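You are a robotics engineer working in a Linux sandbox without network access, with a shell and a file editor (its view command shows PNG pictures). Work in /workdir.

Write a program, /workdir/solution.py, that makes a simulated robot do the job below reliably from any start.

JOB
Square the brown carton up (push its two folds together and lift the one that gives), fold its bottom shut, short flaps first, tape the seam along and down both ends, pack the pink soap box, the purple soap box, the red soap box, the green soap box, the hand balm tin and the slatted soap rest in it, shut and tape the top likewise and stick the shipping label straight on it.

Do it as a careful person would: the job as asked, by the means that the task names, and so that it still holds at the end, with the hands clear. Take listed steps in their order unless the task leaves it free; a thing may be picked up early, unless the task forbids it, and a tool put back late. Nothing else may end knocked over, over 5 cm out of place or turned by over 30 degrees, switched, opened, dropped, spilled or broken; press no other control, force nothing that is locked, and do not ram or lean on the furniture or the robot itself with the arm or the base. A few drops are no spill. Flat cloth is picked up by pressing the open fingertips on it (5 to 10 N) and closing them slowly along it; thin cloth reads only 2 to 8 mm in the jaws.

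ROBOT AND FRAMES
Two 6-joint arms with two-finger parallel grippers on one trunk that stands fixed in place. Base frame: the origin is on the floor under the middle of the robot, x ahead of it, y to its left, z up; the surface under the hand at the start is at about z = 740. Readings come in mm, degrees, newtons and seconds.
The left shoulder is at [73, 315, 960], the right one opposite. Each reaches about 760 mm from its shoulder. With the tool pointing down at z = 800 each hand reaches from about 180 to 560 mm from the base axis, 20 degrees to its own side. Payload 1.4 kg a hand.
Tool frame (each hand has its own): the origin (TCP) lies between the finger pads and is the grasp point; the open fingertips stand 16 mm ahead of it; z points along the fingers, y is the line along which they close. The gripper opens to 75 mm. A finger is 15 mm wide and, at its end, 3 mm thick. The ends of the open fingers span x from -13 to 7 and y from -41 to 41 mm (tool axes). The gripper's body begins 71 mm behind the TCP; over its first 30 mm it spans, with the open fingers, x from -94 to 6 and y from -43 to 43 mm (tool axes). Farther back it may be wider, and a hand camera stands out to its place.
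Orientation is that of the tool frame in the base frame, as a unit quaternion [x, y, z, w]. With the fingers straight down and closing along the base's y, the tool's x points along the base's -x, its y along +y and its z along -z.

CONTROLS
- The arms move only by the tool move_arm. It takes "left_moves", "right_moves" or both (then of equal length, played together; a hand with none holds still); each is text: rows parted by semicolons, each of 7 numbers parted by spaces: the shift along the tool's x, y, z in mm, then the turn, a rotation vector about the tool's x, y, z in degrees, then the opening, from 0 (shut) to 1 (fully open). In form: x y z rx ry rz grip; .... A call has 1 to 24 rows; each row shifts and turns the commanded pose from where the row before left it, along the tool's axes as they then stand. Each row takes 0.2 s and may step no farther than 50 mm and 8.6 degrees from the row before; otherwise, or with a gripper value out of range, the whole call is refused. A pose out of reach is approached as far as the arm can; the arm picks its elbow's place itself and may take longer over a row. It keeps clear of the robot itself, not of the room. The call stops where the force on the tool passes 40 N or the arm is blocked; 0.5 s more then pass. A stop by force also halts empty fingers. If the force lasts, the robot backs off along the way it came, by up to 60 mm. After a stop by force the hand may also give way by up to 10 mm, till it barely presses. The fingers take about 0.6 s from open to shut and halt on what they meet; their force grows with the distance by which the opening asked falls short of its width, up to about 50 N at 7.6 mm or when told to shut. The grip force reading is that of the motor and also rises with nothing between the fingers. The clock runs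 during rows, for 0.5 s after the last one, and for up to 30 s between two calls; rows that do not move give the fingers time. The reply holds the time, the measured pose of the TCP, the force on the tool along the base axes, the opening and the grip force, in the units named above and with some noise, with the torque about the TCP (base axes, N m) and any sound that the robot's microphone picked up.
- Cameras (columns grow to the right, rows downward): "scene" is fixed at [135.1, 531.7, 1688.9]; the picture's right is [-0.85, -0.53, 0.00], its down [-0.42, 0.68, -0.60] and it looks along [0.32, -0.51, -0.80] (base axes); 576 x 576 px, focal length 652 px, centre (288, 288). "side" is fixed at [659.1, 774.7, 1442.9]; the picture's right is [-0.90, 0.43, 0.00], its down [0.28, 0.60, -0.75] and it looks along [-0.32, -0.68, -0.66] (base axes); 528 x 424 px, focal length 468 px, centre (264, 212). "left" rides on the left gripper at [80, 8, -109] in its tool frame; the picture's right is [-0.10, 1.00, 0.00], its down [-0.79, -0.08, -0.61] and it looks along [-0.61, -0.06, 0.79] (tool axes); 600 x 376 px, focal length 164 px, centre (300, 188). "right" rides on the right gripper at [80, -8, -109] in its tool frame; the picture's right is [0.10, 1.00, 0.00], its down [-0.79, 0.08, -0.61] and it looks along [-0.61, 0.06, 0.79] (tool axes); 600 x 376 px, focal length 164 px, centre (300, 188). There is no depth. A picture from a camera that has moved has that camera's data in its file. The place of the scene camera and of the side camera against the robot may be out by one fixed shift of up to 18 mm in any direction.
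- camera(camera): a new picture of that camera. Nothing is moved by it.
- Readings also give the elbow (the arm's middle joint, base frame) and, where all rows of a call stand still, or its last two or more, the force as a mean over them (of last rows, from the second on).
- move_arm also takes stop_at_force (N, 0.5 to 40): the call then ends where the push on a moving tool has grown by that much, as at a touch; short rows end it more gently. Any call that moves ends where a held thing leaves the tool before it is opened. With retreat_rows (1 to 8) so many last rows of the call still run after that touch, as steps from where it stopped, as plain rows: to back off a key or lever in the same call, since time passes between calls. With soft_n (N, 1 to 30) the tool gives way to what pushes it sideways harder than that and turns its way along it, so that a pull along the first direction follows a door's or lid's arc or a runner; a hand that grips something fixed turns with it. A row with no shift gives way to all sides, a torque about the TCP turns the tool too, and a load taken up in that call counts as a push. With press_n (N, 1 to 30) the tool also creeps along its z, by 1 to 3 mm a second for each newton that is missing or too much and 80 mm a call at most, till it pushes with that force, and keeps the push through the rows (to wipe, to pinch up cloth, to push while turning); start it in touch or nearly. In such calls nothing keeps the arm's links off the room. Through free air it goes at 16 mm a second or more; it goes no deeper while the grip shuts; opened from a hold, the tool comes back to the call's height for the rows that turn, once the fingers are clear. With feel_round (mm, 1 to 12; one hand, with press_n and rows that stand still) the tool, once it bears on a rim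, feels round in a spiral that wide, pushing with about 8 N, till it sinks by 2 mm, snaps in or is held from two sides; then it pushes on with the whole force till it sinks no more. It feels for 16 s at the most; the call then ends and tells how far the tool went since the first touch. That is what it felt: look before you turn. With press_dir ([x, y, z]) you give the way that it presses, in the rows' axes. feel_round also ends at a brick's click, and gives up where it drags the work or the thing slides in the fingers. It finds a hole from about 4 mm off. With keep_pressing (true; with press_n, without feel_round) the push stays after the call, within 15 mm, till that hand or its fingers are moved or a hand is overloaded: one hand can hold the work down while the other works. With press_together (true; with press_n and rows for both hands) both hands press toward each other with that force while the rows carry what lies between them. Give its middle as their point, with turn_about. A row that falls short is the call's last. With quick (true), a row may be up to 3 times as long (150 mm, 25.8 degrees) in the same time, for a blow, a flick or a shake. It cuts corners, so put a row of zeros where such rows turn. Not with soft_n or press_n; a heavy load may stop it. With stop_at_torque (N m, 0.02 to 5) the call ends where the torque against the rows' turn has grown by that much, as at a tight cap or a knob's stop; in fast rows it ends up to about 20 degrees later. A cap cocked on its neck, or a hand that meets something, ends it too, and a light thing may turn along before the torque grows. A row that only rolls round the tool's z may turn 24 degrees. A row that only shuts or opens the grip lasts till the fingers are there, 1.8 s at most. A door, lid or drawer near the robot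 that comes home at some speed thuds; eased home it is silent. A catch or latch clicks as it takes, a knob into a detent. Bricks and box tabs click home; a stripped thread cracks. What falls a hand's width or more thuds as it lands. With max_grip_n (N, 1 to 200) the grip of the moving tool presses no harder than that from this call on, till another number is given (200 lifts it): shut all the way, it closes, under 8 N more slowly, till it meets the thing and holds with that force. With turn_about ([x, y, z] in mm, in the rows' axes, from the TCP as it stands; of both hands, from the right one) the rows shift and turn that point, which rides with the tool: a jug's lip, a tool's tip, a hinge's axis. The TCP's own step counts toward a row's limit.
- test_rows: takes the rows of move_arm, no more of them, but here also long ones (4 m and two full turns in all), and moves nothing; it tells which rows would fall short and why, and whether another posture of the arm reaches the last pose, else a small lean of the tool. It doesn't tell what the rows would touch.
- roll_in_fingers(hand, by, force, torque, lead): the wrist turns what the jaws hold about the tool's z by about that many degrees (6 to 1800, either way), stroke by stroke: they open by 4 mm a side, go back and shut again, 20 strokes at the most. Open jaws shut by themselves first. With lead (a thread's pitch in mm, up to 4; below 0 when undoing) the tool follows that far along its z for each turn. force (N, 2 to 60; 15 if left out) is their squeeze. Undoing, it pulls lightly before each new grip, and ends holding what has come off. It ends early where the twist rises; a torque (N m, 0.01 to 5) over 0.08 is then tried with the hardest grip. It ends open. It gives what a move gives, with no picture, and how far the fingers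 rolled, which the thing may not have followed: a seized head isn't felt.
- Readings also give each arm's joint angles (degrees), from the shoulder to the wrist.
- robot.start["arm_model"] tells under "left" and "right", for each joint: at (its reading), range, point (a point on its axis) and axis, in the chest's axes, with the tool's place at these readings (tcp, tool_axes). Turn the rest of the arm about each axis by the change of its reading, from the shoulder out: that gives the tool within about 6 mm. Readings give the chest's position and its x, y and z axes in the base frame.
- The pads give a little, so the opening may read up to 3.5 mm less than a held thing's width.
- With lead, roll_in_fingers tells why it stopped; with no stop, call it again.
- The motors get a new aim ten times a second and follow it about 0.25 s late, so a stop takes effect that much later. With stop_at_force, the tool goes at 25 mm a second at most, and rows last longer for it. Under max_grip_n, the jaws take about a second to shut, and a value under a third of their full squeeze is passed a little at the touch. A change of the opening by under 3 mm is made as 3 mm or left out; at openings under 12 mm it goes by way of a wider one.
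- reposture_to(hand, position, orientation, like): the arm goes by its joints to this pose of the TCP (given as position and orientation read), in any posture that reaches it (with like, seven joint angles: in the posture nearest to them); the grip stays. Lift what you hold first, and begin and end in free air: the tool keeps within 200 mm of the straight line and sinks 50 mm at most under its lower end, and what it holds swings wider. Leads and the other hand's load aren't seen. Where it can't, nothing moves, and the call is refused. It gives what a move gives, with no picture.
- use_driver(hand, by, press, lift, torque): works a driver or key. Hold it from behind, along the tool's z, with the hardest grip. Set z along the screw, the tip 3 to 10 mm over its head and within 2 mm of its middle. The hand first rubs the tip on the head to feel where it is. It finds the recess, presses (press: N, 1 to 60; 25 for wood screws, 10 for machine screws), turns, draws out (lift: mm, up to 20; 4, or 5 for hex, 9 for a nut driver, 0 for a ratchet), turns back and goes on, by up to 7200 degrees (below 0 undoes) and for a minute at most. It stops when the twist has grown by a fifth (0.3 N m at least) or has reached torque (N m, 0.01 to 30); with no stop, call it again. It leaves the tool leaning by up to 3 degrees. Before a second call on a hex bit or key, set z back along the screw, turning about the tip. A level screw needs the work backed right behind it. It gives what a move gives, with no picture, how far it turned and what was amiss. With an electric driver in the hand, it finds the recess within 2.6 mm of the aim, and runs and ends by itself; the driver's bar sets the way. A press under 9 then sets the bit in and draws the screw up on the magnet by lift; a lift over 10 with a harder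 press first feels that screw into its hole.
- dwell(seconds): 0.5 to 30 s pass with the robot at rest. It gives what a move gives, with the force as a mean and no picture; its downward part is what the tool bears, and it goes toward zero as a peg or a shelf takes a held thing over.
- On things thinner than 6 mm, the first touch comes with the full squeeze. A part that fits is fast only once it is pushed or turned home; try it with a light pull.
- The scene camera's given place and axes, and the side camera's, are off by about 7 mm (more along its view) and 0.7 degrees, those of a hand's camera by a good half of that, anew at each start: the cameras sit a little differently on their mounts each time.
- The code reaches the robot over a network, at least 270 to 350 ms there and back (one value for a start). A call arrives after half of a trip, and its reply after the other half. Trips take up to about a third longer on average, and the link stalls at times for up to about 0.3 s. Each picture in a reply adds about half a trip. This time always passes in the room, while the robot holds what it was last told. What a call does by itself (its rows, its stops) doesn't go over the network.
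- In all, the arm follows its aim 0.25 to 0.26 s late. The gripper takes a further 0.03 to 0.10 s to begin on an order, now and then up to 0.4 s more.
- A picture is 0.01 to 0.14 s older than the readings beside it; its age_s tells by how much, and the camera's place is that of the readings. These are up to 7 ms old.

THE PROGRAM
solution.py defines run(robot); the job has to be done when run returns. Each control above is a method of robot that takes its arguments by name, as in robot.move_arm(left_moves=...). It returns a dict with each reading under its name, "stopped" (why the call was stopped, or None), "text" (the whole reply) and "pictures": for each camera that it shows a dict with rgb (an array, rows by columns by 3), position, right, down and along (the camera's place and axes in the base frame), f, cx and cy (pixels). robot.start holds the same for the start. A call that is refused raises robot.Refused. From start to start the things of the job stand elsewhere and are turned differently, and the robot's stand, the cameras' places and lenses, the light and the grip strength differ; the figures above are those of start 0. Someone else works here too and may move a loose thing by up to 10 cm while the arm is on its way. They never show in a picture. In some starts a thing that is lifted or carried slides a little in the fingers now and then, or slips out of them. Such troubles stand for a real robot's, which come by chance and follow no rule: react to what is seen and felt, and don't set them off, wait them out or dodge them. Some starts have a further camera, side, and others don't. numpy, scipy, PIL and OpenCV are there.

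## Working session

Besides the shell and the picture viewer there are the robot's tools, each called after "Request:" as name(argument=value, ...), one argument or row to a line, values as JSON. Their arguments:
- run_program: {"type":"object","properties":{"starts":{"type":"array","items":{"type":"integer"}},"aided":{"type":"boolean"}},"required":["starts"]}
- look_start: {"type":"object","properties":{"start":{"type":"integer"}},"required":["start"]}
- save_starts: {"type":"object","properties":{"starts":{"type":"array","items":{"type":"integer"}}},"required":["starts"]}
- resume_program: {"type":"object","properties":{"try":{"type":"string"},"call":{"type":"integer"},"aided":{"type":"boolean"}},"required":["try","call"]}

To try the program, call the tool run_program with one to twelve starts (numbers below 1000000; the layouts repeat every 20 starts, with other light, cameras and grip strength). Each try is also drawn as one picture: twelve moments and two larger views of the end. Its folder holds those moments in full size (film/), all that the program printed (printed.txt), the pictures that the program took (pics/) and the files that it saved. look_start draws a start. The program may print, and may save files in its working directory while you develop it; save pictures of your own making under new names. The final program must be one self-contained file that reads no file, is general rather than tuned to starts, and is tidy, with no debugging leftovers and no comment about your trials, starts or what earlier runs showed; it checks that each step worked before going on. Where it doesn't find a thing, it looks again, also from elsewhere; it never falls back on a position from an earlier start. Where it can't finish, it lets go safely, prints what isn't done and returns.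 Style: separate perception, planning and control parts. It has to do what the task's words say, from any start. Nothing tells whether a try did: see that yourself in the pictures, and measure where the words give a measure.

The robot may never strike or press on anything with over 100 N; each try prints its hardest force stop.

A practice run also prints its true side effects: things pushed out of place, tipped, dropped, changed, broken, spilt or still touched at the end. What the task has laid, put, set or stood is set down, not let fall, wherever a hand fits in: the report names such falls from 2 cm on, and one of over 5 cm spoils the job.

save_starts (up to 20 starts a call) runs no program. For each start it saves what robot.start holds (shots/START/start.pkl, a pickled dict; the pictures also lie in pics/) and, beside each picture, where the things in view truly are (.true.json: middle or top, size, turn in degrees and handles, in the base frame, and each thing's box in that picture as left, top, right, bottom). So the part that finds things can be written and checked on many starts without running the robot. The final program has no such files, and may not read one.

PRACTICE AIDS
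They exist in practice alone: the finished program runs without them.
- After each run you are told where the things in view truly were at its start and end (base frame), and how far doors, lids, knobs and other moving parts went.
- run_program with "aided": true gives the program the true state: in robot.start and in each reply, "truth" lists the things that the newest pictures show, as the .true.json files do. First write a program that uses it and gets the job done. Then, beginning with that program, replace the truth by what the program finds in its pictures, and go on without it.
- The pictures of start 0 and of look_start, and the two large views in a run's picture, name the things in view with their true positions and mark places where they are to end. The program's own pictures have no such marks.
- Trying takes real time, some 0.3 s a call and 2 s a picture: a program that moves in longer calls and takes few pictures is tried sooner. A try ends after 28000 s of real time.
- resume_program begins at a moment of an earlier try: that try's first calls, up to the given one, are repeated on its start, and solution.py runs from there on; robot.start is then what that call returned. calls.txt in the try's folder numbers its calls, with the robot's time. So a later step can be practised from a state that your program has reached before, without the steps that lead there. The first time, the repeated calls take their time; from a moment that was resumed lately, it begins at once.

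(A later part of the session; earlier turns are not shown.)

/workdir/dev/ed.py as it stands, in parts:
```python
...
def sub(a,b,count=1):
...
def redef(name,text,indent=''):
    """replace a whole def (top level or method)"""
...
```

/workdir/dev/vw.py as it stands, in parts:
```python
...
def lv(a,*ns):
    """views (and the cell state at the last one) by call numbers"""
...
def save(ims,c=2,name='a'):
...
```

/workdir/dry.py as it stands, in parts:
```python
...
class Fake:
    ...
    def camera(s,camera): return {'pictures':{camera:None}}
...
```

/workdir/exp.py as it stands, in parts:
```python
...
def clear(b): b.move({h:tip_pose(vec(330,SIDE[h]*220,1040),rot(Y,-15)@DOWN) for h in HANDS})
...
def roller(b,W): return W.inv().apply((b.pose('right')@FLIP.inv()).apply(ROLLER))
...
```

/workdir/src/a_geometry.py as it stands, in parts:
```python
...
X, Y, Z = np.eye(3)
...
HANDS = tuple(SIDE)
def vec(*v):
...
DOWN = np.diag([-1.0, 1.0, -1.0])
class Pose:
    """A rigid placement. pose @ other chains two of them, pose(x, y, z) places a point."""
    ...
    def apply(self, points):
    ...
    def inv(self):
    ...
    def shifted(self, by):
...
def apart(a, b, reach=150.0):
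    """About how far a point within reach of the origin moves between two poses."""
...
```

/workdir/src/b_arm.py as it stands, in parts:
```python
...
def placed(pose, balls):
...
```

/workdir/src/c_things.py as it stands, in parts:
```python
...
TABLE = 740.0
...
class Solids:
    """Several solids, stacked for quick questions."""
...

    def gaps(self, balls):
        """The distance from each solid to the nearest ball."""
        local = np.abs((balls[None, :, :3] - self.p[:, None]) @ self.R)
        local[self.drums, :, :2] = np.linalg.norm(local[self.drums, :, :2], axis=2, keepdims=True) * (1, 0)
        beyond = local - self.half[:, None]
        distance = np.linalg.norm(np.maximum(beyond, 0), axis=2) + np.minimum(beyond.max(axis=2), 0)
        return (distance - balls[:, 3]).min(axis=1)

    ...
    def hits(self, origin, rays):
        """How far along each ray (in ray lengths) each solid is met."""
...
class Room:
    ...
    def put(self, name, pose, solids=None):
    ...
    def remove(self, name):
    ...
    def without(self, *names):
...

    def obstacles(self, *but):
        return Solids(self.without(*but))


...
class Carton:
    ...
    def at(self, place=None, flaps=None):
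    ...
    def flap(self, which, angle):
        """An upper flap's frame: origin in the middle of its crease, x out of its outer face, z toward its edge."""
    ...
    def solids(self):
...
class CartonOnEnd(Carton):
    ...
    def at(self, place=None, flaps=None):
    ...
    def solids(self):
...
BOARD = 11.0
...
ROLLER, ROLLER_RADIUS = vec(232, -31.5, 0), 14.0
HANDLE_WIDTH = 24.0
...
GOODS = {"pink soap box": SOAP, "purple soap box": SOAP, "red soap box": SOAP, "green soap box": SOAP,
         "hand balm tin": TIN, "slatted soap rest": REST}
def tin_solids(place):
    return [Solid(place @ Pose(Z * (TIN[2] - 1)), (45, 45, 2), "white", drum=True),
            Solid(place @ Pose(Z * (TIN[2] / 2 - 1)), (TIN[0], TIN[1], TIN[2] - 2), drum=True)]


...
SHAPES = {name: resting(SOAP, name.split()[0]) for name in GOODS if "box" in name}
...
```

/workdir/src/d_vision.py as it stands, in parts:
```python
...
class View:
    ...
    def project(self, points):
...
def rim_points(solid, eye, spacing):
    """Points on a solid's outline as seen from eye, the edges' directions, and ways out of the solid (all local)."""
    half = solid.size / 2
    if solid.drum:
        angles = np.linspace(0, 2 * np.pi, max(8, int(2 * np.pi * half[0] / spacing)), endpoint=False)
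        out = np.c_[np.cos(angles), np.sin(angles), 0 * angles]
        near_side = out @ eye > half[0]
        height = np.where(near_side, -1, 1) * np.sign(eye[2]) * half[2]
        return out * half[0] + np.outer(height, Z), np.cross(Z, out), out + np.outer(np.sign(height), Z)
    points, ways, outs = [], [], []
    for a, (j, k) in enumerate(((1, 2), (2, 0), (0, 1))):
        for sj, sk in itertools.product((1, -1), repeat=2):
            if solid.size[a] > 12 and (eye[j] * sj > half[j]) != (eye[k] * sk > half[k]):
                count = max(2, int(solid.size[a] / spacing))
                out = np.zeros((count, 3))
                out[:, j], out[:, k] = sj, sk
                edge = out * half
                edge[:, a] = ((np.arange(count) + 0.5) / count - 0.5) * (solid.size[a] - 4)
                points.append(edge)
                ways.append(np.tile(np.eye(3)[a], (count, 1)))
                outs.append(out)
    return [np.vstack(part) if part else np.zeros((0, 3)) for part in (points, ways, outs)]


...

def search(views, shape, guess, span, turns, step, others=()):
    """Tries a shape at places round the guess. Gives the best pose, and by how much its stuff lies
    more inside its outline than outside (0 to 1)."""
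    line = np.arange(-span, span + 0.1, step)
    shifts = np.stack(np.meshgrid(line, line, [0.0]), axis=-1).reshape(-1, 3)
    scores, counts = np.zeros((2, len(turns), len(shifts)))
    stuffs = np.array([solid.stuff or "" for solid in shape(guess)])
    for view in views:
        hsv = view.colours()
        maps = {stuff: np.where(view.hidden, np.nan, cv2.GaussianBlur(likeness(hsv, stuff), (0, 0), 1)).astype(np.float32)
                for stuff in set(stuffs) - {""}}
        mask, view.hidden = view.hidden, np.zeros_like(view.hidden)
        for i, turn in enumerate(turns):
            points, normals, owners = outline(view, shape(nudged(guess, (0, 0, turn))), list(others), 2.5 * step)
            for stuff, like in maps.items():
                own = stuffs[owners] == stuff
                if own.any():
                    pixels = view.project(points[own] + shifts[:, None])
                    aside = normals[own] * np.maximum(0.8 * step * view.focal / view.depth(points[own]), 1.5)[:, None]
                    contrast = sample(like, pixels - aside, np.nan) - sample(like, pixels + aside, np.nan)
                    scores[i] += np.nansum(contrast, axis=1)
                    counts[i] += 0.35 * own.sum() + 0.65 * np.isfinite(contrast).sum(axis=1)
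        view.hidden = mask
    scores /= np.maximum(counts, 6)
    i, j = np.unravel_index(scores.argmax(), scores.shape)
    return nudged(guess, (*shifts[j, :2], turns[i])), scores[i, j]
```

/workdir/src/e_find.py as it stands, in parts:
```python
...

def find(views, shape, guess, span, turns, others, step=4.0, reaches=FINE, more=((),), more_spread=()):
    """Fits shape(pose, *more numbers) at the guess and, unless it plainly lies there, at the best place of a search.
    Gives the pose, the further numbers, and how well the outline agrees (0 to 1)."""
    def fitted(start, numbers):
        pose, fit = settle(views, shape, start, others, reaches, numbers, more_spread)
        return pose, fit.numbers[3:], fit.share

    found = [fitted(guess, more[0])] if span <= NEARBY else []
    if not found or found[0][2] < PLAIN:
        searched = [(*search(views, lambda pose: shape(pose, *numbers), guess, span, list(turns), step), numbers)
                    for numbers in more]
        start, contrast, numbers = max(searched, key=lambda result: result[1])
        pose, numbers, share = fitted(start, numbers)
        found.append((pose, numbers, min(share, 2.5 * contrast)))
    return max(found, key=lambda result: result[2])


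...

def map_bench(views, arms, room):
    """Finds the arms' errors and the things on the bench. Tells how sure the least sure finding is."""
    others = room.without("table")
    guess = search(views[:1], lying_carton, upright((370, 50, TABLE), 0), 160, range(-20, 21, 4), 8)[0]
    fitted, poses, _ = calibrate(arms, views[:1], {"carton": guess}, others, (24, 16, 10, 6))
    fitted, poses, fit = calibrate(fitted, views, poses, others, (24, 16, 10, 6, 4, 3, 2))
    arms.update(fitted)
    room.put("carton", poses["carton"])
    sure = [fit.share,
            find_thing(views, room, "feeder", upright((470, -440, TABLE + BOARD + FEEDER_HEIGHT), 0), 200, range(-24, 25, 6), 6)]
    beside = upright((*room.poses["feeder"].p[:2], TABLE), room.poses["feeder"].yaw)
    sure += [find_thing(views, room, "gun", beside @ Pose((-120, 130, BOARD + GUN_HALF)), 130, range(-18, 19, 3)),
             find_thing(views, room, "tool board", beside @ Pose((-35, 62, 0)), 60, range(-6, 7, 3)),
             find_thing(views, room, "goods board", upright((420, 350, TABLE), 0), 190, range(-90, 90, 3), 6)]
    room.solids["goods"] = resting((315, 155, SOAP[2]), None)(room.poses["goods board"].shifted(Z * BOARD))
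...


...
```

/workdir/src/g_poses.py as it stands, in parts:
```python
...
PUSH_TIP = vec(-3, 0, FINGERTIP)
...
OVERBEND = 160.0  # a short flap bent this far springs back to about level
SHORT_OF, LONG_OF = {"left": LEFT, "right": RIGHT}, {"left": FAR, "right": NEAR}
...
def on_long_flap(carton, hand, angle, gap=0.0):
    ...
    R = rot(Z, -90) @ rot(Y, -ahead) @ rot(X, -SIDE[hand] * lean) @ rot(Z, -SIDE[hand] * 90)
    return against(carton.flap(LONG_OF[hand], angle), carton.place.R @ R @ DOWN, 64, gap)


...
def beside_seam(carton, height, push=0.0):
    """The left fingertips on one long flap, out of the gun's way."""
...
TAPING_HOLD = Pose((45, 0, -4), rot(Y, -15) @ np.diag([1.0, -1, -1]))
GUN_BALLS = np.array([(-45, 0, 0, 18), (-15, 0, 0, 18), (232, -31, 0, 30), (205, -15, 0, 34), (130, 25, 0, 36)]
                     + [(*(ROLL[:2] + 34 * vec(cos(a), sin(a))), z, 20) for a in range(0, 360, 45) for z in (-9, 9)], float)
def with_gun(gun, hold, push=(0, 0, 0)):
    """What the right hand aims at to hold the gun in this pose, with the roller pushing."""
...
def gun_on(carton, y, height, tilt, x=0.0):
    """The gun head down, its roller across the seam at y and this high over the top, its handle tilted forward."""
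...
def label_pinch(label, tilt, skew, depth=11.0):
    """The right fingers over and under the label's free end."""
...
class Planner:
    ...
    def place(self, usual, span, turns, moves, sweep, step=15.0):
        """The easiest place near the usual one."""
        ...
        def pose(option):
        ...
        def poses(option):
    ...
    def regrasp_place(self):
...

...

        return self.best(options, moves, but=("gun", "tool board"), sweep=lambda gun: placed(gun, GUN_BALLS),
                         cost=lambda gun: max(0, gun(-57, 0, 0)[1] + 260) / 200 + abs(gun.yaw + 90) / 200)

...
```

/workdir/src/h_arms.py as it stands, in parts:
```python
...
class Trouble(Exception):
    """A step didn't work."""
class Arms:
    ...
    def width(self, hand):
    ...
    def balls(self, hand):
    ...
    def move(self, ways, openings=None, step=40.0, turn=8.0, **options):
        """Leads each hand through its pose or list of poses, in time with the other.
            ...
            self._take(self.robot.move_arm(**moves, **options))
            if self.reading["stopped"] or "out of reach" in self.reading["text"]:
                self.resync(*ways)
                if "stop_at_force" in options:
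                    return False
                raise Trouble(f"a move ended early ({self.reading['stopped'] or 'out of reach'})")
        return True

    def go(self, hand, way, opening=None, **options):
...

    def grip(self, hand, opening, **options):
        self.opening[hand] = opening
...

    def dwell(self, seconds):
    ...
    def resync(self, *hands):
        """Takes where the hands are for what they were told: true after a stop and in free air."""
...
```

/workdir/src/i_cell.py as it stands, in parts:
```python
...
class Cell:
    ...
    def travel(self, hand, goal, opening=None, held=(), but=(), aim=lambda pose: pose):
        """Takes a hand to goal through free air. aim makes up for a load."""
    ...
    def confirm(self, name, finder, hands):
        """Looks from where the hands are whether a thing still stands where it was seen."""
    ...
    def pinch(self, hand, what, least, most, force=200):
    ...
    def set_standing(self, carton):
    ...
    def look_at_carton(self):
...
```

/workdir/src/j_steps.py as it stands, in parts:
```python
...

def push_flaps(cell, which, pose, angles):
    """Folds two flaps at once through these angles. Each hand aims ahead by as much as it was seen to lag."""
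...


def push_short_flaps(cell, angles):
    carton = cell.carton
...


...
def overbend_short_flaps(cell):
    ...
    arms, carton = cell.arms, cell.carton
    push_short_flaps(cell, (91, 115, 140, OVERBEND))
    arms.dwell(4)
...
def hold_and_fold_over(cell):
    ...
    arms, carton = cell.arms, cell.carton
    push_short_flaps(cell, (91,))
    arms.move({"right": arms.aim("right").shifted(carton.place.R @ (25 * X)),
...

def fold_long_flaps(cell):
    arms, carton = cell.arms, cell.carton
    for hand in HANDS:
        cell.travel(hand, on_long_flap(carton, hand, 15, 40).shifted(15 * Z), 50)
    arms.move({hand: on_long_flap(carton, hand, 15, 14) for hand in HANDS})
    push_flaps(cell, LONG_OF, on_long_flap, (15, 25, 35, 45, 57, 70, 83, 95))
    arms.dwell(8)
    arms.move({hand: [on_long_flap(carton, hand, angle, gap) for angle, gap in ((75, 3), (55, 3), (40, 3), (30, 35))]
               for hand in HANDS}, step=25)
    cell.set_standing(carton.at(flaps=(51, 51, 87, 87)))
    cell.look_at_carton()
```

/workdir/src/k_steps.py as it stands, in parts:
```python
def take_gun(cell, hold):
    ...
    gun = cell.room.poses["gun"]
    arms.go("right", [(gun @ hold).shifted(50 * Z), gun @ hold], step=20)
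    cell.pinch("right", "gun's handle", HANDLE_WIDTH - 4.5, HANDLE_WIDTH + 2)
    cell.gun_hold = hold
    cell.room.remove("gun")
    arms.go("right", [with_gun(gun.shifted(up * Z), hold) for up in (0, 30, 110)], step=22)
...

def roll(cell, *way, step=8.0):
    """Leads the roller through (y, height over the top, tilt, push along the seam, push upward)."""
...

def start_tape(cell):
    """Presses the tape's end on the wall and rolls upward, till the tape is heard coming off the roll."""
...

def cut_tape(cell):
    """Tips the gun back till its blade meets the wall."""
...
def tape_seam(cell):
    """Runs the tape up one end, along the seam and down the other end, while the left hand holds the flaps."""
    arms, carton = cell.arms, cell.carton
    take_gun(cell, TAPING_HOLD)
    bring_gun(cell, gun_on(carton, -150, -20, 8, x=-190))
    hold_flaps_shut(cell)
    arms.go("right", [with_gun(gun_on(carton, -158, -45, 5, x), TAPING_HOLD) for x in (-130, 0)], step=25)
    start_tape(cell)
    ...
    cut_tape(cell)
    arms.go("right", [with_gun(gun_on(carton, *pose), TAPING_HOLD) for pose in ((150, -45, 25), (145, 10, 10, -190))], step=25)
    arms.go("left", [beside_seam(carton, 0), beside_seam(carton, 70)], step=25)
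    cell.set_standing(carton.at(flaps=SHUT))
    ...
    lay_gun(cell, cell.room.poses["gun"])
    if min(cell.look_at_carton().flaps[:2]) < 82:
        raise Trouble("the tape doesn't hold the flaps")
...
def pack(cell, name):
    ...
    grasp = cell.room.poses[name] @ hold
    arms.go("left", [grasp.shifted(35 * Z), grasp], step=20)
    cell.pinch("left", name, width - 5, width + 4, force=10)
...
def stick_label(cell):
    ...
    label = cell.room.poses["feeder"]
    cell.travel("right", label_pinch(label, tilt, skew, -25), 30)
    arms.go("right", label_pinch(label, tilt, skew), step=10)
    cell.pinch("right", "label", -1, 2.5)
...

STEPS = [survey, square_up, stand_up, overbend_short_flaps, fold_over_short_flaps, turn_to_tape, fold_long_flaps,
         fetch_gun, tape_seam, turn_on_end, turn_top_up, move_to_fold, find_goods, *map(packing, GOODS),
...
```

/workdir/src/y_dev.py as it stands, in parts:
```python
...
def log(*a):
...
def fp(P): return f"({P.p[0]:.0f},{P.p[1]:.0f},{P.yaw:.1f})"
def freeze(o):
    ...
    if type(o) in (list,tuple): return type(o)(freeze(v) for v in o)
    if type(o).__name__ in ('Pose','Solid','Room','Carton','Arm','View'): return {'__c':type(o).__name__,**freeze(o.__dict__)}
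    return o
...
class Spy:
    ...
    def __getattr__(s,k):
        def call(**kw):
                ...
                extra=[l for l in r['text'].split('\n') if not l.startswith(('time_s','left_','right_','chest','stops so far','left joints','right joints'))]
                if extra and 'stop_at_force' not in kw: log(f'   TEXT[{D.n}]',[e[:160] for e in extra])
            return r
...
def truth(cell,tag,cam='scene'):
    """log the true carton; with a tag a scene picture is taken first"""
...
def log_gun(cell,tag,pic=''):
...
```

View /workdir/tmp/a.png

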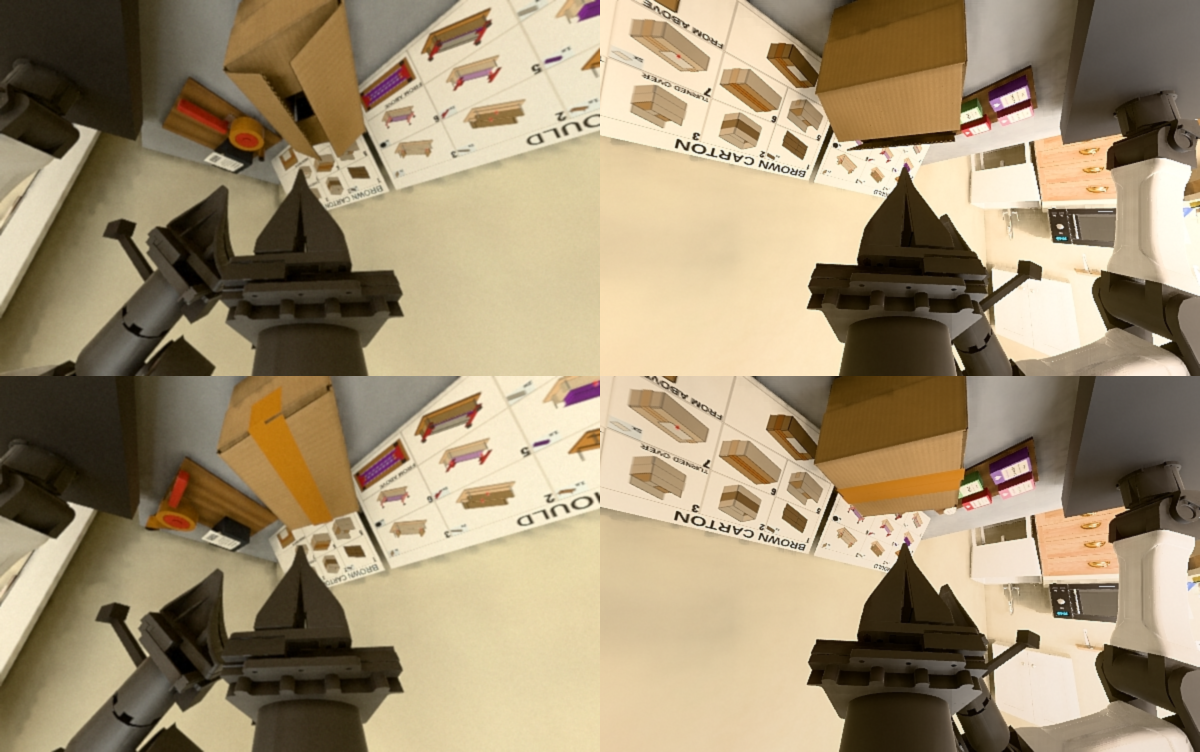

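```bash
cd /workdir && python3 - <<'E'
exec(open('/workdir/dev/ed.py').read())
sub("('Pose','Solid','Room','Carton','Arm','View')","('Pose','Solid','Room','Carton','CartonOnEnd','Arm','View')")
sub("""            if self.reading["stopped"] or "out of reach" in self.reading["text"]:
                self.resync(*ways)
                if "stop_at_force" in options:
                    return False
                raise Trouble(f"a move ended early ({self.reading['stopped'] or 'out of reach'})")
        return True
""","""            if self.reading["stopped"]:
                self.resync(*ways)
                if "stop_at_force" in options:
                    return False
                raise Trouble(f"a move ended early ({self.reading['stopped']})")
            for hand in ways:
                if f"{hand} hand out of reach" in self.reading["text"]:
                    meant = self.told[hand]
                    self.resync(hand)
                    if apart(meant, self.told[hand]) > 35:
                        raise Trouble(f"the {hand} hand can't reach that far")
        return True
""")
sub("""    def grip(self, hand, opening, **options):""","""    def approach(self, hand, near, goal, **options):
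        \"\"\"Goes to goal by way of near, making up for as much as the soft arm misses near by.\"\"\"
        self.go(hand, near, **options)
        self.go(hand, goal.shifted(near.p - self.pose(hand).p), **options)

    def grip(self, hand, opening, **options):""")
redef('push_flaps','''
def push_flaps(cell, which, pose, stages):
    """Folds two flaps at once, by stages counted from where each one rests. Each hand aims ahead by as much as it lags."""
    arms, carton = cell.arms, cell.carton
    lead = {hand: np.zeros(3) for hand in HANDS}

    def angle(hand, stage):
        return stage + carton.flaps[which[hand]] * max(0, 1 - stage / 90)

    for hand in HANDS:
        cell.travel(hand, pose(carton, hand, angle(hand, 0), 40).shifted(15 * Z), FLAP_OPENING[pose])
    cell.confirm("carton", cell.note_standing, HANDS)
    arms.move({hand: pose(carton, hand, angle(hand, 0), 16) for hand in HANDS})
    for last, stage in zip((0, *stages), stages):
        axes = {hand: carton.flap(which[hand], angle(hand, stage)).R for hand in HANDS}
        arms.move({hand: [pose(carton, hand, angle(hand, part)).shifted(axes[hand] @ lead[hand])
                          for part in ((last + stage) / 2, stage)] for hand in HANDS}, step=15)
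        for hand in HANDS:
            lag = pose(carton, hand, angle(hand, stage)).apply(PUSH_TIP) - arms.pose(hand).apply(PUSH_TIP)
            lead[hand] += axes[hand].T @ lag * (1 if stage < 45 else 0.7)
            lead[hand] *= min(1, 35 / np.linalg.norm(lead[hand]))
    log(f"   flaps {stage}", *lead.values()); truth(cell, "")  #DEV
''')
sub("FLAP_OPENING[pose]","opening")
sub("def push_flaps(cell, which, pose, stages):","def push_flaps(cell, which, pose, opening, stages):")
redef('push_short_flaps','''
def push_short_flaps(cell, *last_stages):
    push_flaps(cell, SHORT_OF, on_short_flap, 20, (15, 27, 40, 55, 72, *last_stages))
''')
sub("push_short_flaps(cell, (91, 115, 140, OVERBEND))","push_short_flaps(cell, 91, 115, 140, OVERBEND)")
sub("push_short_flaps(cell, (91,))","push_short_flaps(cell, 91)")
redef('fold_long_flaps','''
def fold_long_flaps(cell):
    """Presses both long flaps down, so that they spring back no more than halfway."""
    arms, carton = cell.arms, cell.carton
    push_flaps(cell, LONG_OF, on_long_flap, 50, (12, 25, 40, 57, 76, 94))
    arms.dwell(8)
    arms.move({hand: [arms.pose(hand).shifted(up * Z) for up in (10, 85)] for hand in HANDS}, step=20)
    cell.set_standing(carton.at(flaps=(51, 51, 87, 87)))
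    if min(cell.look_at_carton().flaps[:2]) < 42:
        raise Trouble("the long flaps sprang back")
''')
sub("carton.place.R @ R @ DOWN, 64, gap)","carton.place.R @ R @ DOWN, np.interp(angle, (50, 85), (64, 57)), gap)")
sub("sweep=lambda gun: placed(gun, GUN_BALLS),","\n                         sweep=lambda gun: np.vstack([placed(gun.shifted(up * Z), GUN_BALLS) for up in (0, 40)]),")
sub("""but=("gun", "tool board"), \n""","""but=("gun", "tool board"),\n""")
sub("""    arms.go("right", [(gun @ hold).shifted(50 * Z), gun @ hold], step=20)
    cell.pinch("right", "gun's handle", HANDLE_WIDTH - 4.5, HANDLE_WIDTH + 2)
    cell.gun_hold = hold
""","""    arms.approach("right", (gun @ hold).shifted(45 * Z), gun @ hold, step=20)
    cell.pinch("right", "gun's handle", HANDLE_WIDTH - 4.5, HANDLE_WIDTH + 2)
    cell.gun_hold = hold = Pose(gun.inv().apply(arms.pose("right").p) * (1, 0, 1), hold.R)
""")
redef('roll','''
class Roller:
    """Leads the gun's roller over the carton, and steers it back whenever it has left the seam."""

    def __init__(self, cell):
        self.cell, self.aside = cell, 0.0

    def run(self, *way, step=8.0):
        """way holds (y, height over the top, tilt, push along the seam, push upward)."""
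        arms, carton, hold = self.cell.arms, self.cell.carton, self.cell.gun_hold
        arms.go("right", [with_gun(gun_on(carton, y, height, tilt, self.aside), hold, carton.place.R @ (0, ahead, up))
                          for y, height, tilt, ahead, up in way], step=step, turn=4)
        astray = (carton.place.inv() @ arms.pose("right") @ hold.inv()).apply(ROLLER)[0]
        self.aside = float(np.clip(self.aside - 0.7 * astray, -12, 12))
        log_gun(self.cell, way[-1])  #DEV
''')
redef('start_tape','''
def start_tape(arms, roller):
    """Presses the tape's end on the wall and rolls upward, till the tape is heard coming off the roll."""
    for push in (6.5, 8.5, 10.5):
        roller.run((-150, -43, 0, 0, 0))
        roller.run((-129, -43, 0, 0, 0), (-129, -43, 0, push, 0))
        arms.heard.clear()
        roller.run((-129, -23, 0, push - 0.5, 2), (-129, -15, 0, 5, 2), step=6)
        if "rip" in arms.heard:
            return
        roller.run((-150, -15, 0, 0, 0))
    raise Trouble("the tape doesn't stick")
''')
redef('cut_tape','''
def cut_tape(arms, roller):
    """Tips the gun back till its blade meets the wall."""
    arms.heard.clear()
    for tilt, push in ((34, 4), (28, 5), (22, 6)):
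        roller.run((115, -46, tilt, -push, 0))
        if "snap" in arms.heard:
            return
    log("   no snap")  #DEV
''')
s=open('/workdir/src/k_steps.py').read()
s=s.replace("roll(cell, ","roller.run(").replace("start_tape(cell)","start_tape(arms, roller)").replace("cut_tape(cell)","cut_tape(arms, roller)")
s=s.replace("""    arms, carton = cell.arms, cell.carton
    take_gun(cell, TAPING_HOLD)""","""    arms, carton, roller = cell.arms, cell.carton, Roller(cell)
    take_gun(cell, TAPING_HOLD)""")
s=s.replace("x), TAPING_HOLD) for x in","x), cell.gun_hold) for x in").replace("*pose), TAPING_HOLD) for pose in","*pose), cell.gun_hold) for pose in")
s=s.replace("flaps[:2]) < 82","flaps[:2]) < 72").replace("[beside_seam(carton, 0), beside_seam(carton, 70)]","[beside_seam(carton, 0), beside_seam(carton, 45)]")
s=s.replace("""    arms.go("left", [grasp.shifted(35 * Z), grasp], step=20)""","""    arms.approach("left", grasp.shifted(38 * Z), grasp, step=20)""")
s=s.replace("""    cell.travel("right", label_pinch(label, tilt, skew, -25), 30)
    arms.go("right", label_pinch(label, tilt, skew), step=10)""","""    cell.travel("right", label_pinch(label, tilt, skew, -30), 30)
    arms.approach("right", label_pinch(label, tilt, skew, -10), label_pinch(label, tilt, skew), step=10)""")
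open('/workdir/src/k_steps.py','w').write(s)
sub("""                if extra and 'stop_at_force' not in kw:""","""                extra=[e for e in extra if not e.startswith('heard: rip') or 'snap' in e]
                if extra and 'stop_at_force' not in kw:""")
E
python3 dev/dryrun.py 4 ; ./rs 76_37 6
```

```text
4 | tape_seam m10 g8to a30 | pack hand b m10 g7go a99 | pack slatte m10 g6go a99 | hold_and_fo m10 g89ro a-2 | tape_seam m10 g8to a31 | stick_label m10 g-3fe a57 | 548s
076_start37 168
```

```bash
cd /workdir && ./rs 76_3 6
```

```text
076_start3 165
```

Request:
resume_program(
  try="076_start3",
  call=165,
  aided=true,
)

```text
start 3: the program ran to its end; ended at 683 s after 183 calls; force stops 0; side effects: none; picture: runs/077_start3/film.png
truly, at the start (base frame, mm): pink soap box middle [342.0, 325.0, 766.0], turned -79.0 degrees; brown carton inside top [344.0, 58.0, 823.0], turned -88.0 degrees; purple soap box middle [355.0, 236.0, 766.0], turned -81.0 degrees; red soap box middle [454.0, 340.0, 766.0], turned -83.0 degrees; green soap box middle [467.0, 251.0, 766.0], turned -85.0 degrees; hand balm tin middle [553.0, 356.0, 763.0], turned -82.0 degrees; slatted soap rest middle [581.0, 267.0, 760.0], turned 8.0 degrees; shipping label middle [521.0, -464.0, 826.0], turned -95.0 degrees; brown carton back bottom flap middle [302.0, -103.0, 751.0], turned to 0.0 degrees (shut 90.0, open 0.0); brown carton back wall middle [394.0, -100.0, 751.0], turned to 178.0 degrees (shut 90.0, open 0.0); brown carton front bottom flap middle [297.0, 57.0, 742.0], turned to 0.0 degrees (shut 90.0, open 0.0); brown carton left bottom flap middle [300.0, 87.0, 748.0], turned to 0.0 degrees (shut 90.0, open 0.0); brown carton right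 wall middle [395.0, -130.0, 745.0], turned to 2.0 degrees (shut 90.0, open 0.0); order board middle [460.0, 296.0, 745.0], turned -82.0 degrees; brown carton left wall middle [388.0, 90.0, 748.0], turned to 2.0 degrees (shut 90.0, open 0.0); brown carton back top flap middle [485.0, -97.0, 751.0], turned to 0.0 degrees (shut 90.0, open 0.0)
truly, at the end (base frame, mm): brown carton middle [288.0, 42.0, 792.0], turned 54.0 degrees; pink soap box middle [324.0, -45.0, 763.0], turned 144.0 degrees; brown carton inside top [355.0, -6.0, 748.0], turned 54.0 degrees; purple soap box middle [379.0, 35.0, 763.0], turned -35.0 degrees; red soap box middle [322.0, -45.0, 794.0], turned 144.0 degrees; green soap box middle [446.0, 323.0, 766.0], turned -87.0 degrees; hand balm tin middle [553.0, 356.0, 763.0], turned -82.0 degrees; slatted soap rest middle [581.0, 267.0, 760.0], turned 8.0 degrees; shipping label middle [521.0, -464.0, 826.0], turned -95.0 degrees; order board middle [460.0, 296.0, 745.0], turned -82.0 degrees; brown carton right wall middle [422.0, 87.0, 792.0], turned to 87.7 degrees (shut 90.0, open 0.0); brown carton right top flap middle [422.0, 87.0, 880.0], turned to 0.1 degrees (shut 90.0, open 0.0); brown carton right bottom flap middle [399.0, 53.0, 746.0], turned to 90.0 degrees (shut 90.0, open 0.0); brown carton front bottom flap middle [321.0, 18.0, 742.0], turned to 90.3 degrees (shut 90.0, open 0.0); red tape gun middle [364.0, -439.0, 780.0], turned -94.0 degrees; brown carton back bottom flap middle [392.0, -25.0, 742.0], turned to 90.3 degrees (shut 90.0, open 0.0)
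truly, parts that move: brown carton back bottom flap turns from 90 (shut) to 0 (open) degrees: 0 at the start, -13.4 to 90.4 on the way, 90.3 at the end; brown carton back wall turns from 90 (shut) to 0 (open) degrees: 178 at the start, 45 to 178 on the way, 92.3 at the end; brown carton front bottom flap turns from 90 (shut) to 0 (open) degrees: 0 at the start, -5.8 to 90.4 on the way, 90.3 at the end; brown carton left bottom flap turns from 90 (shut) to 0 (open) degrees: 0 at the start, 0 to 156 on the way, 90 at the end; brown carton right wall turns from 90 (shut) to 0 (open) degrees: 2 at the start, 2 to 135 on the way, 87.7 at the end; brown carton left wall turns from 90 (shut) to 0 (open) degrees: 2 at the start, 2 to 135 on the way, 87.7 at the end; brown carton back top flap turns from 90 (shut) to 0 (open) degrees: 0 at the start, -0.2 to 1.9 on the way, 0.7 at the end; brown carton right top flap turns from 90 (shut) to 0 (open) degrees: -0 at the start, -0 to 0.1 on the way, 0.1 at the end
```

```bash
cd /workdir; ./lg 77
```

```text
#### 077_start3
== 6 fold_long_flaps [165] t=314.6 real 0
 standing (412,-28,65.2) flaps [17 31 83 89] sure 0.81
 [169] TRUE (413,-27,64.7) z131 up[-57 0.2 0.1] flaps 17 32 ? 93 shear 87.6
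 flaps 94 [-8.5 4.5 -4.6] [-3.1 0.2 -0.5]
 [177] TRUE (415,-24,65.1) z131 up[-57 0 0] flaps 89 90 93 93 shear 87.9
 standing (411,-24,65.4) flaps [53 52 87 87] sure 0.88
 [183] TRUE (415,-26,65.2) z131 up[-57 -0 -0] flaps 52 53 93 93 shear 87.8
== 7 fetch_gun [184] t=349.2 real 39
 regrasp at (349,-341,-95.0) 1.00
 gun (400,-333,-4.4) sure 0.68 err [-3 -0.5 0.6] z40
 gun (349,-344,-94.5) sure 0.69 err [-3.4 -0.8 0.5] z40
== 8 tape_seam [197] t=371.8 real 70
 gun (348,-342,-94.0) sure 0.64 err [-4 0.5 1 ] z40
 holds at [-1.9 66.4 -8.3]
 [209] TRUE shut (414,-26,65.1) z131 up[-57 -0 -0.1] flaps 90 90 93 93 shear 87.7
 [212] (-150, -43, 0, 0, 0) roller [2.9 -151.2 -41.8] true [2.7 -149 -42.8] handle in hand [1.5 1.2 -2 ] F [-2.1 4.3 -6 ] w21.8
 [214] (-129, -43, 0, 6.5, 0) roller [0.3 -123.9 -44.3] true [-2.5 -131.4 -45.1] handle in hand [0.3 4.8 1.3] F [1.1 -6.9 -3.1] w21.8
 [216] (-129, -15, 0, 5, 2) roller [2.9 -125.1 -12.1] true [0.1 -130.4 -13.9] handle in hand [1.6 4.9 0.5] F [1.2 -8.5 -2.1] w21.8
 [218] (-107, 14, 0, 1.5, -5) roller [-2 -95.8 14.9] true [-2.9 -98.2 15.3] handle in hand [-0.5 3 0.2] F [0.5 -2.4 3.8] w21.8
 [220] (-34, 14, 3, 1.5, -8) roller [-0.2 -27.7 14.4] true [-1.4 -31.9 14.7] handle in hand [-0.5 1.7 0.3] F [-0.3 -2.5 5.7] w21.8
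 [224] TRUE beside (414,-26,65.1) z131 up[-57 -0 -0.1] flaps 90 90 93 93 shear 87.7
 [226] (78, 14, 42, 1.5, -8) roller [2.5 84.7 13.9] true [1.9 81.7 16 ] handle in hand [-0.3 -1.7 0.3] F [0.7 0.6 6.8] w21.8
 [228] (115, -20, 45, -4, -2) roller [-8.4 119.2 -28.1] true [-7.8 123.8 -30.9] handle in hand [-1.2 -6.1 -0.1] F [2.4 4.7 -1.8] w21.8
 [230] (115, -46, 46, -5, -2) roller [-1.3 118.6 -53.2] true [-0.5 122.7 -55 ] handle in hand [-1.8 -5.8 0.2] F [-0.2 4.8 -1.5] w21.8
 TEXT[231] ['heard: snap']
 [232] (115, -46, 34, -4, 0) roller [4.5 120.8 -47.4] true [3.9 127.1 -51.2] handle in hand [0 -5.7 -0.5] F [-2.5 5.3 -4.8] w21.8
 gun (349,-344,-92.7) sure 0.72 err [-3.9 0.4 1.3] z40
 standing (411,-24,65.7) flaps [87 78 90 90] sure 0.80
 [245] TRUE (414,-27,65.2) z131 up[-57 -0 -0] flaps 90 90 93 93 shear 87.7
== 9 turn_on_end [246] t=469.8 real 236
 turning place (415,0,75.0)
 clamped [82.7 -5.3 127.4] [-80.8 0.7 124.6]
 [251] TRUE clamped (418,-24,63.6) z132 up[-57 0.5 0 ] flaps 90 90 93 93 shear None
 turned [84.7 -2 135.4] [-80.1 -3.7 141.7]
 [254] TRUE turned (420,2,74.6) z143 up[4.4 56.8 -0.9] shear 87.7
 standing (416,1,74.6) flaps [3 -2 1 -0] sure 0.73
 [261] TRUE (420,1,74.4) z114 up[-0 57 1.1] shear 87.7
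== 10 turn_top_up [262] t=501.4 real 274
 turning place (415,15,75.0)
 clamped [83.6 -8.1 119 ] [-79.7 -0.1 119.3]
 [267] TRUE clamped (427,1,73.8) z114 up[0.1 57 0.3] FTF=3 shear 87.7
 turned [84.5 -1.9 91.5] [-79.9 -6.5 93.6]
 [270] TRUE turned (411,21,75.5) z84 up[56.8 -4.7 0.6] flaps 3 1 ? ? shear 87.7
 standing (410,16,75.7) flaps [0 -1 0 3] sure 0.65
 [277] TRUE (413,17,76.1) z52 up[57 0.2 0 ] flaps 1 1 1 0 shear None
== 11 move_to_fold [278] t=533.7 real 313
 folding place (360,0,-36.0)
 [285] TRUE carried (357,-4,-35.1) z53 up[57 0.2 -0.2] flaps 0 1 1 0 shear None
 standing (353,-5,-35.8) flaps [0 1 3 -1] sure 0.75
 [292] TRUE (357,-3,-34.9) z52 up[57 -0 -0.2] flaps 0 1 1 0 shear 87.7
== 12 find_goods [293] t=563.8 real 349
 pink soap box (342,326,11.0) sure 0.90 err [0.2 0.7 0 ] z26
 purple soap box (354,237,9.0) sure 0.89 err [-1.1 1.2 0 ] z26
 red soap box (454,341,7.1) sure 0.78 err [0.2 0.9 0.1] z26
 green soap box (466,252,4.3) sure 0.79 err [-1 0.8 -0.7] z26
 hand balm tin (552,356,17.8) sure 0.55 err [-1 -0.2 9.8] z23
 slatted soap rest (583,257,8.0) sure 0.84 err [2 -9.8 -0 ] z20
== 13 pack pink soap box [299] t=575.8 real 362
 pick pink soap box 0.70
 pink soap box (340,326,10.7) sure 1.00 err [-2.5 0.7 -0.3] z26
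 down [-0.9 1.5 2.1] 53.9 [-0.2 2 -1.4]
 pink soap box (321,-46,-125.9) sure 0.60 err [-2.7 -0.9 0.1] z23
== 14 pack purple soap box [313] t=605.6 real 400
 pick purple soap box 1.00
 purple soap box (351,237,9.0) sure 1.00 err [-3.9 1 -0 ] z26
 down [0.4 -0.5 -0.9] 53.9 [1.5 2.2 -1.2]
 purple soap box (377,34,55.4) sure 0.97 err [-2.1 -1.3 0.4] z23
== 15 pack red soap box [328] t=638.6 real 437
 pick red soap box 0.71
 red soap box (452,340,6.6) sure 1.00 err [-2.2 -0.4 -0.4] z26
 down [0.1 0 2.1] 53.9 [0.8 0.5 -1.1]
 red soap box (319,-46,-126.3) sure 0.77 err [-2.7 -0.9 -0.3] z54
== 16 pack green soap box [342] t=668.6 real 475
 pick green soap box 1.00
 green soap box (464,252,4.8) sure 1.00 err [-2.8 1 -0.2] z26
!! [347] Trouble("the green soap box isn't in the fingers") ['step:2002', 'pack:1984', 'pinch:1472']
 [348] TRUE fail (357,-4,-34.9) z52 up[57 -0.1 -0.2] flaps ? ? ? 0 shear None
```

```bash
cd /workdir && ls runs/077_start3/v0{29,34}* | tr '\n' ' '; cat > tmp/t1.py <<'E'
exec(open('/workdir/dev/vw.py').read())
V,c=lv('77_3',295,298) if glob.glob('/workdir/runs/077_start3/v0295*') else lv('77_3',296,298)
print({k:{q:t[q] for q in t if q in('centre','size','yaw','foot_top_z')} for k,t in V[1].truth.items() if 'rest' in k or 'tin' in k})
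ims=[]
for v in V:
    u=np.int32(v.project(vec(565,310,765))); x0,y0=max(u[0]-75,0),max(u[1]-50,0); ims.append(cv2.resize(v.rgb[y0:y0+100,x0:x0+150],None,fx=4,fy=4,interpolation=cv2.INTER_CUBIC))
ims+= [v.rgb for v in V]
save(ims)
E
python3 tmp/t1.py
```

```text
runs/077_start3/v0291_l.pkl runs/077_start3/v0292_r.pkl runs/077_start3/v0296_l.pkl runs/077_start3/v0298_l.pkl runs/077_start3/v0341_l.pkl runs/077_start3/v0344_l.pkl {'hand balm tin': {'centre': [553.0, 356.0, 763.0], 'size': [49.0, 49.0, 24.0], 'yaw': -82.0, 'foot_top_z': [751.0, 775.0]}, 'slatted soap rest': {'centre': [581.0, 267.0, 760.0], 'size': [90.0, 52.0, 19.0], 'yaw': 8.0, 'foot_top_z': [751.0, 770.0]}}
```

View /workdir/tmp/a.png

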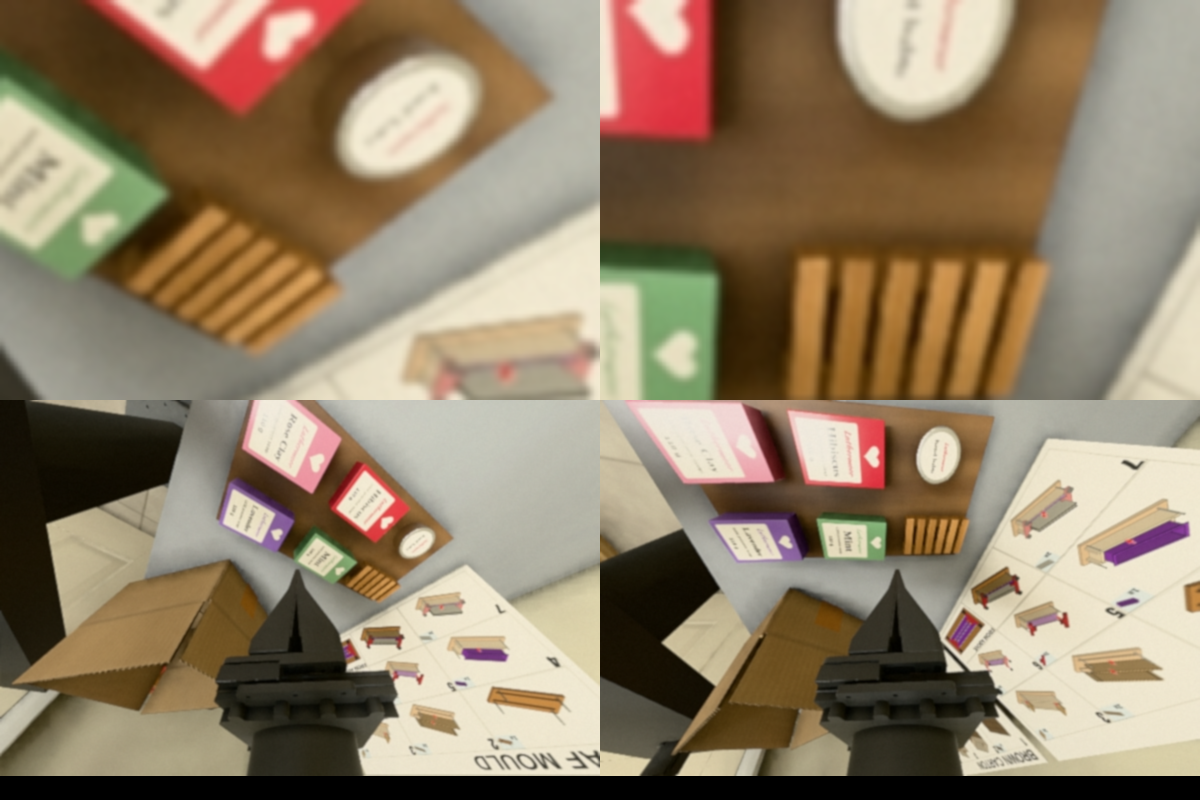

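```bash
cd /workdir && python3 - <<'E'
exec(open('/workdir/dev/ed.py').read())
sub("if solid.size[a] > 12 and","if solid.size[a] >= 10 and")
sub("(45, 45, 2), \"white\"","(47, 47, 2), \"white\"")
sub("""    def gaps(self, balls):
        \"\"\"The distance from each solid to the nearest ball.\"\"\"
""","""    def gaps(self, balls):
        \"\"\"The distance from each ball to the nearest solid.\"\"\"
""")
sub("return (distance - balls[:, 3]).min(axis=1)","return (distance - balls[:, 3]).min(axis=0)")
sub("def search(views, shape, guess, span, turns, step, others=()):","def search(views, shape, guess, span, turns, step, taken=()):")
sub('''    """Tries a shape at places round the guess. Gives the best pose, and by how much its stuff lies
    more inside its outline than outside (0 to 1)."""''','''    """Tries a shape at places round the guess, but not inside the solids of taken. Gives the best pose,
    and by how much its stuff lies more inside its outline than outside (0 to 1)."""''')
sub("(0, 0, turn))), list(others), 2.5 * step)","(0, 0, turn))), [], 2.5 * step)")
sub("""    scores /= np.maximum(counts, 6)
""","""    scores /= np.maximum(counts, 6)
    if taken:
        scores[:, Solids(taken).gaps(np.c_[guess.p + 15 * Z + shifts, np.full(len(shifts), 12)]) < 0] = -1
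""")
sub("more=((),), more_spread=()):\n    \"\"\"Fits shape(pose, *more numbers) at","more=((),), more_spread=(), taken=()):\n    \"\"\"Fits shape(pose, *more numbers) at")
sub("list(turns), step), numbers)","list(turns), step, taken), numbers)")
sub('''def map_bench(''','''def find_item(views, room, name, guess, span):
    """One of the goods, on whatever bears it at the place where it is found, and how sure that is."""
    others = room.without("table", name)
    taken = [solid for each in GOODS if each != name for solid in room.solids.get(each, ())]
    turns = [0] if "tin" in name else range(-min(span // 2, 90), min(span // 2, 90) + 1, 6)
    pose, _, sure = find(views, SHAPES[name], guess, span, turns, others, taken=taken)
    floor = room.floor_under(pose.p, name)
    if abs(floor - pose.p[2]) > 4:
        ray = pose.p - views[0].camera.p
        pose, _, sure = find(views, SHAPES[name], pose.shifted(ray * (floor - pose.p[2]) / ray[2]), 24, turns, others)
    return pose, sure


def map_bench(''')
sub('''    def obstacles(self, *but):''','''    def floor_under(self, point, but):
        """The height of the top of what lies under a point of the bench, within a hand's width."""
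        above = vec(*point[:2], TABLE + 100)
        return above[2] - Solids(self.without(but, "robot")).hits(above, -Z[None]).min()

    def obstacles(self, *but):''')
E
cat > tmp/t1.py <<'E'
exec(open('/workdir/dev/vw.py').read())
V,c=lv('77_3',296,298); room=c['room']; room.remove('goods'); board=room.poses['goods board']
for n in GOODS:
    t=time.time(); p,s=find_item(V,room,n,board.shifted(BOARD*Z),160); room.put(n,p); print(n,fp(p),p.p[2],'%.2f'%s,np.array(V[1].truth.get(n,V[0].truth.get(n))['centre'])-p.p,time.time()-t)
E
python3 tmp/t1.py
```

```text
pink soap box (342,326,10.9) 751.0 0.88 [-0.2 -0.7 15. ] 0.5196855068206787
purple soap box (354,237,8.9) 751.0 0.86 [ 1.  -1.2 15. ] 0.4056377410888672
red soap box (454,341,7.0) 751.0 0.78 [-0.2 -0.9 15. ] 0.39562416076660156
green soap box (466,252,4.4) 751.0 0.78 [ 1. -1. 15.] 0.4017608165740967
hand balm tin (552,357,7.8) 751.0 0.68 [ 1.1 -0.6 12. ] 0.02956390380859375
slatted soap rest (582,267,8.0) 751.0 0.83 [-0.7 -0.2  9. ] 1.1404979228973389
```

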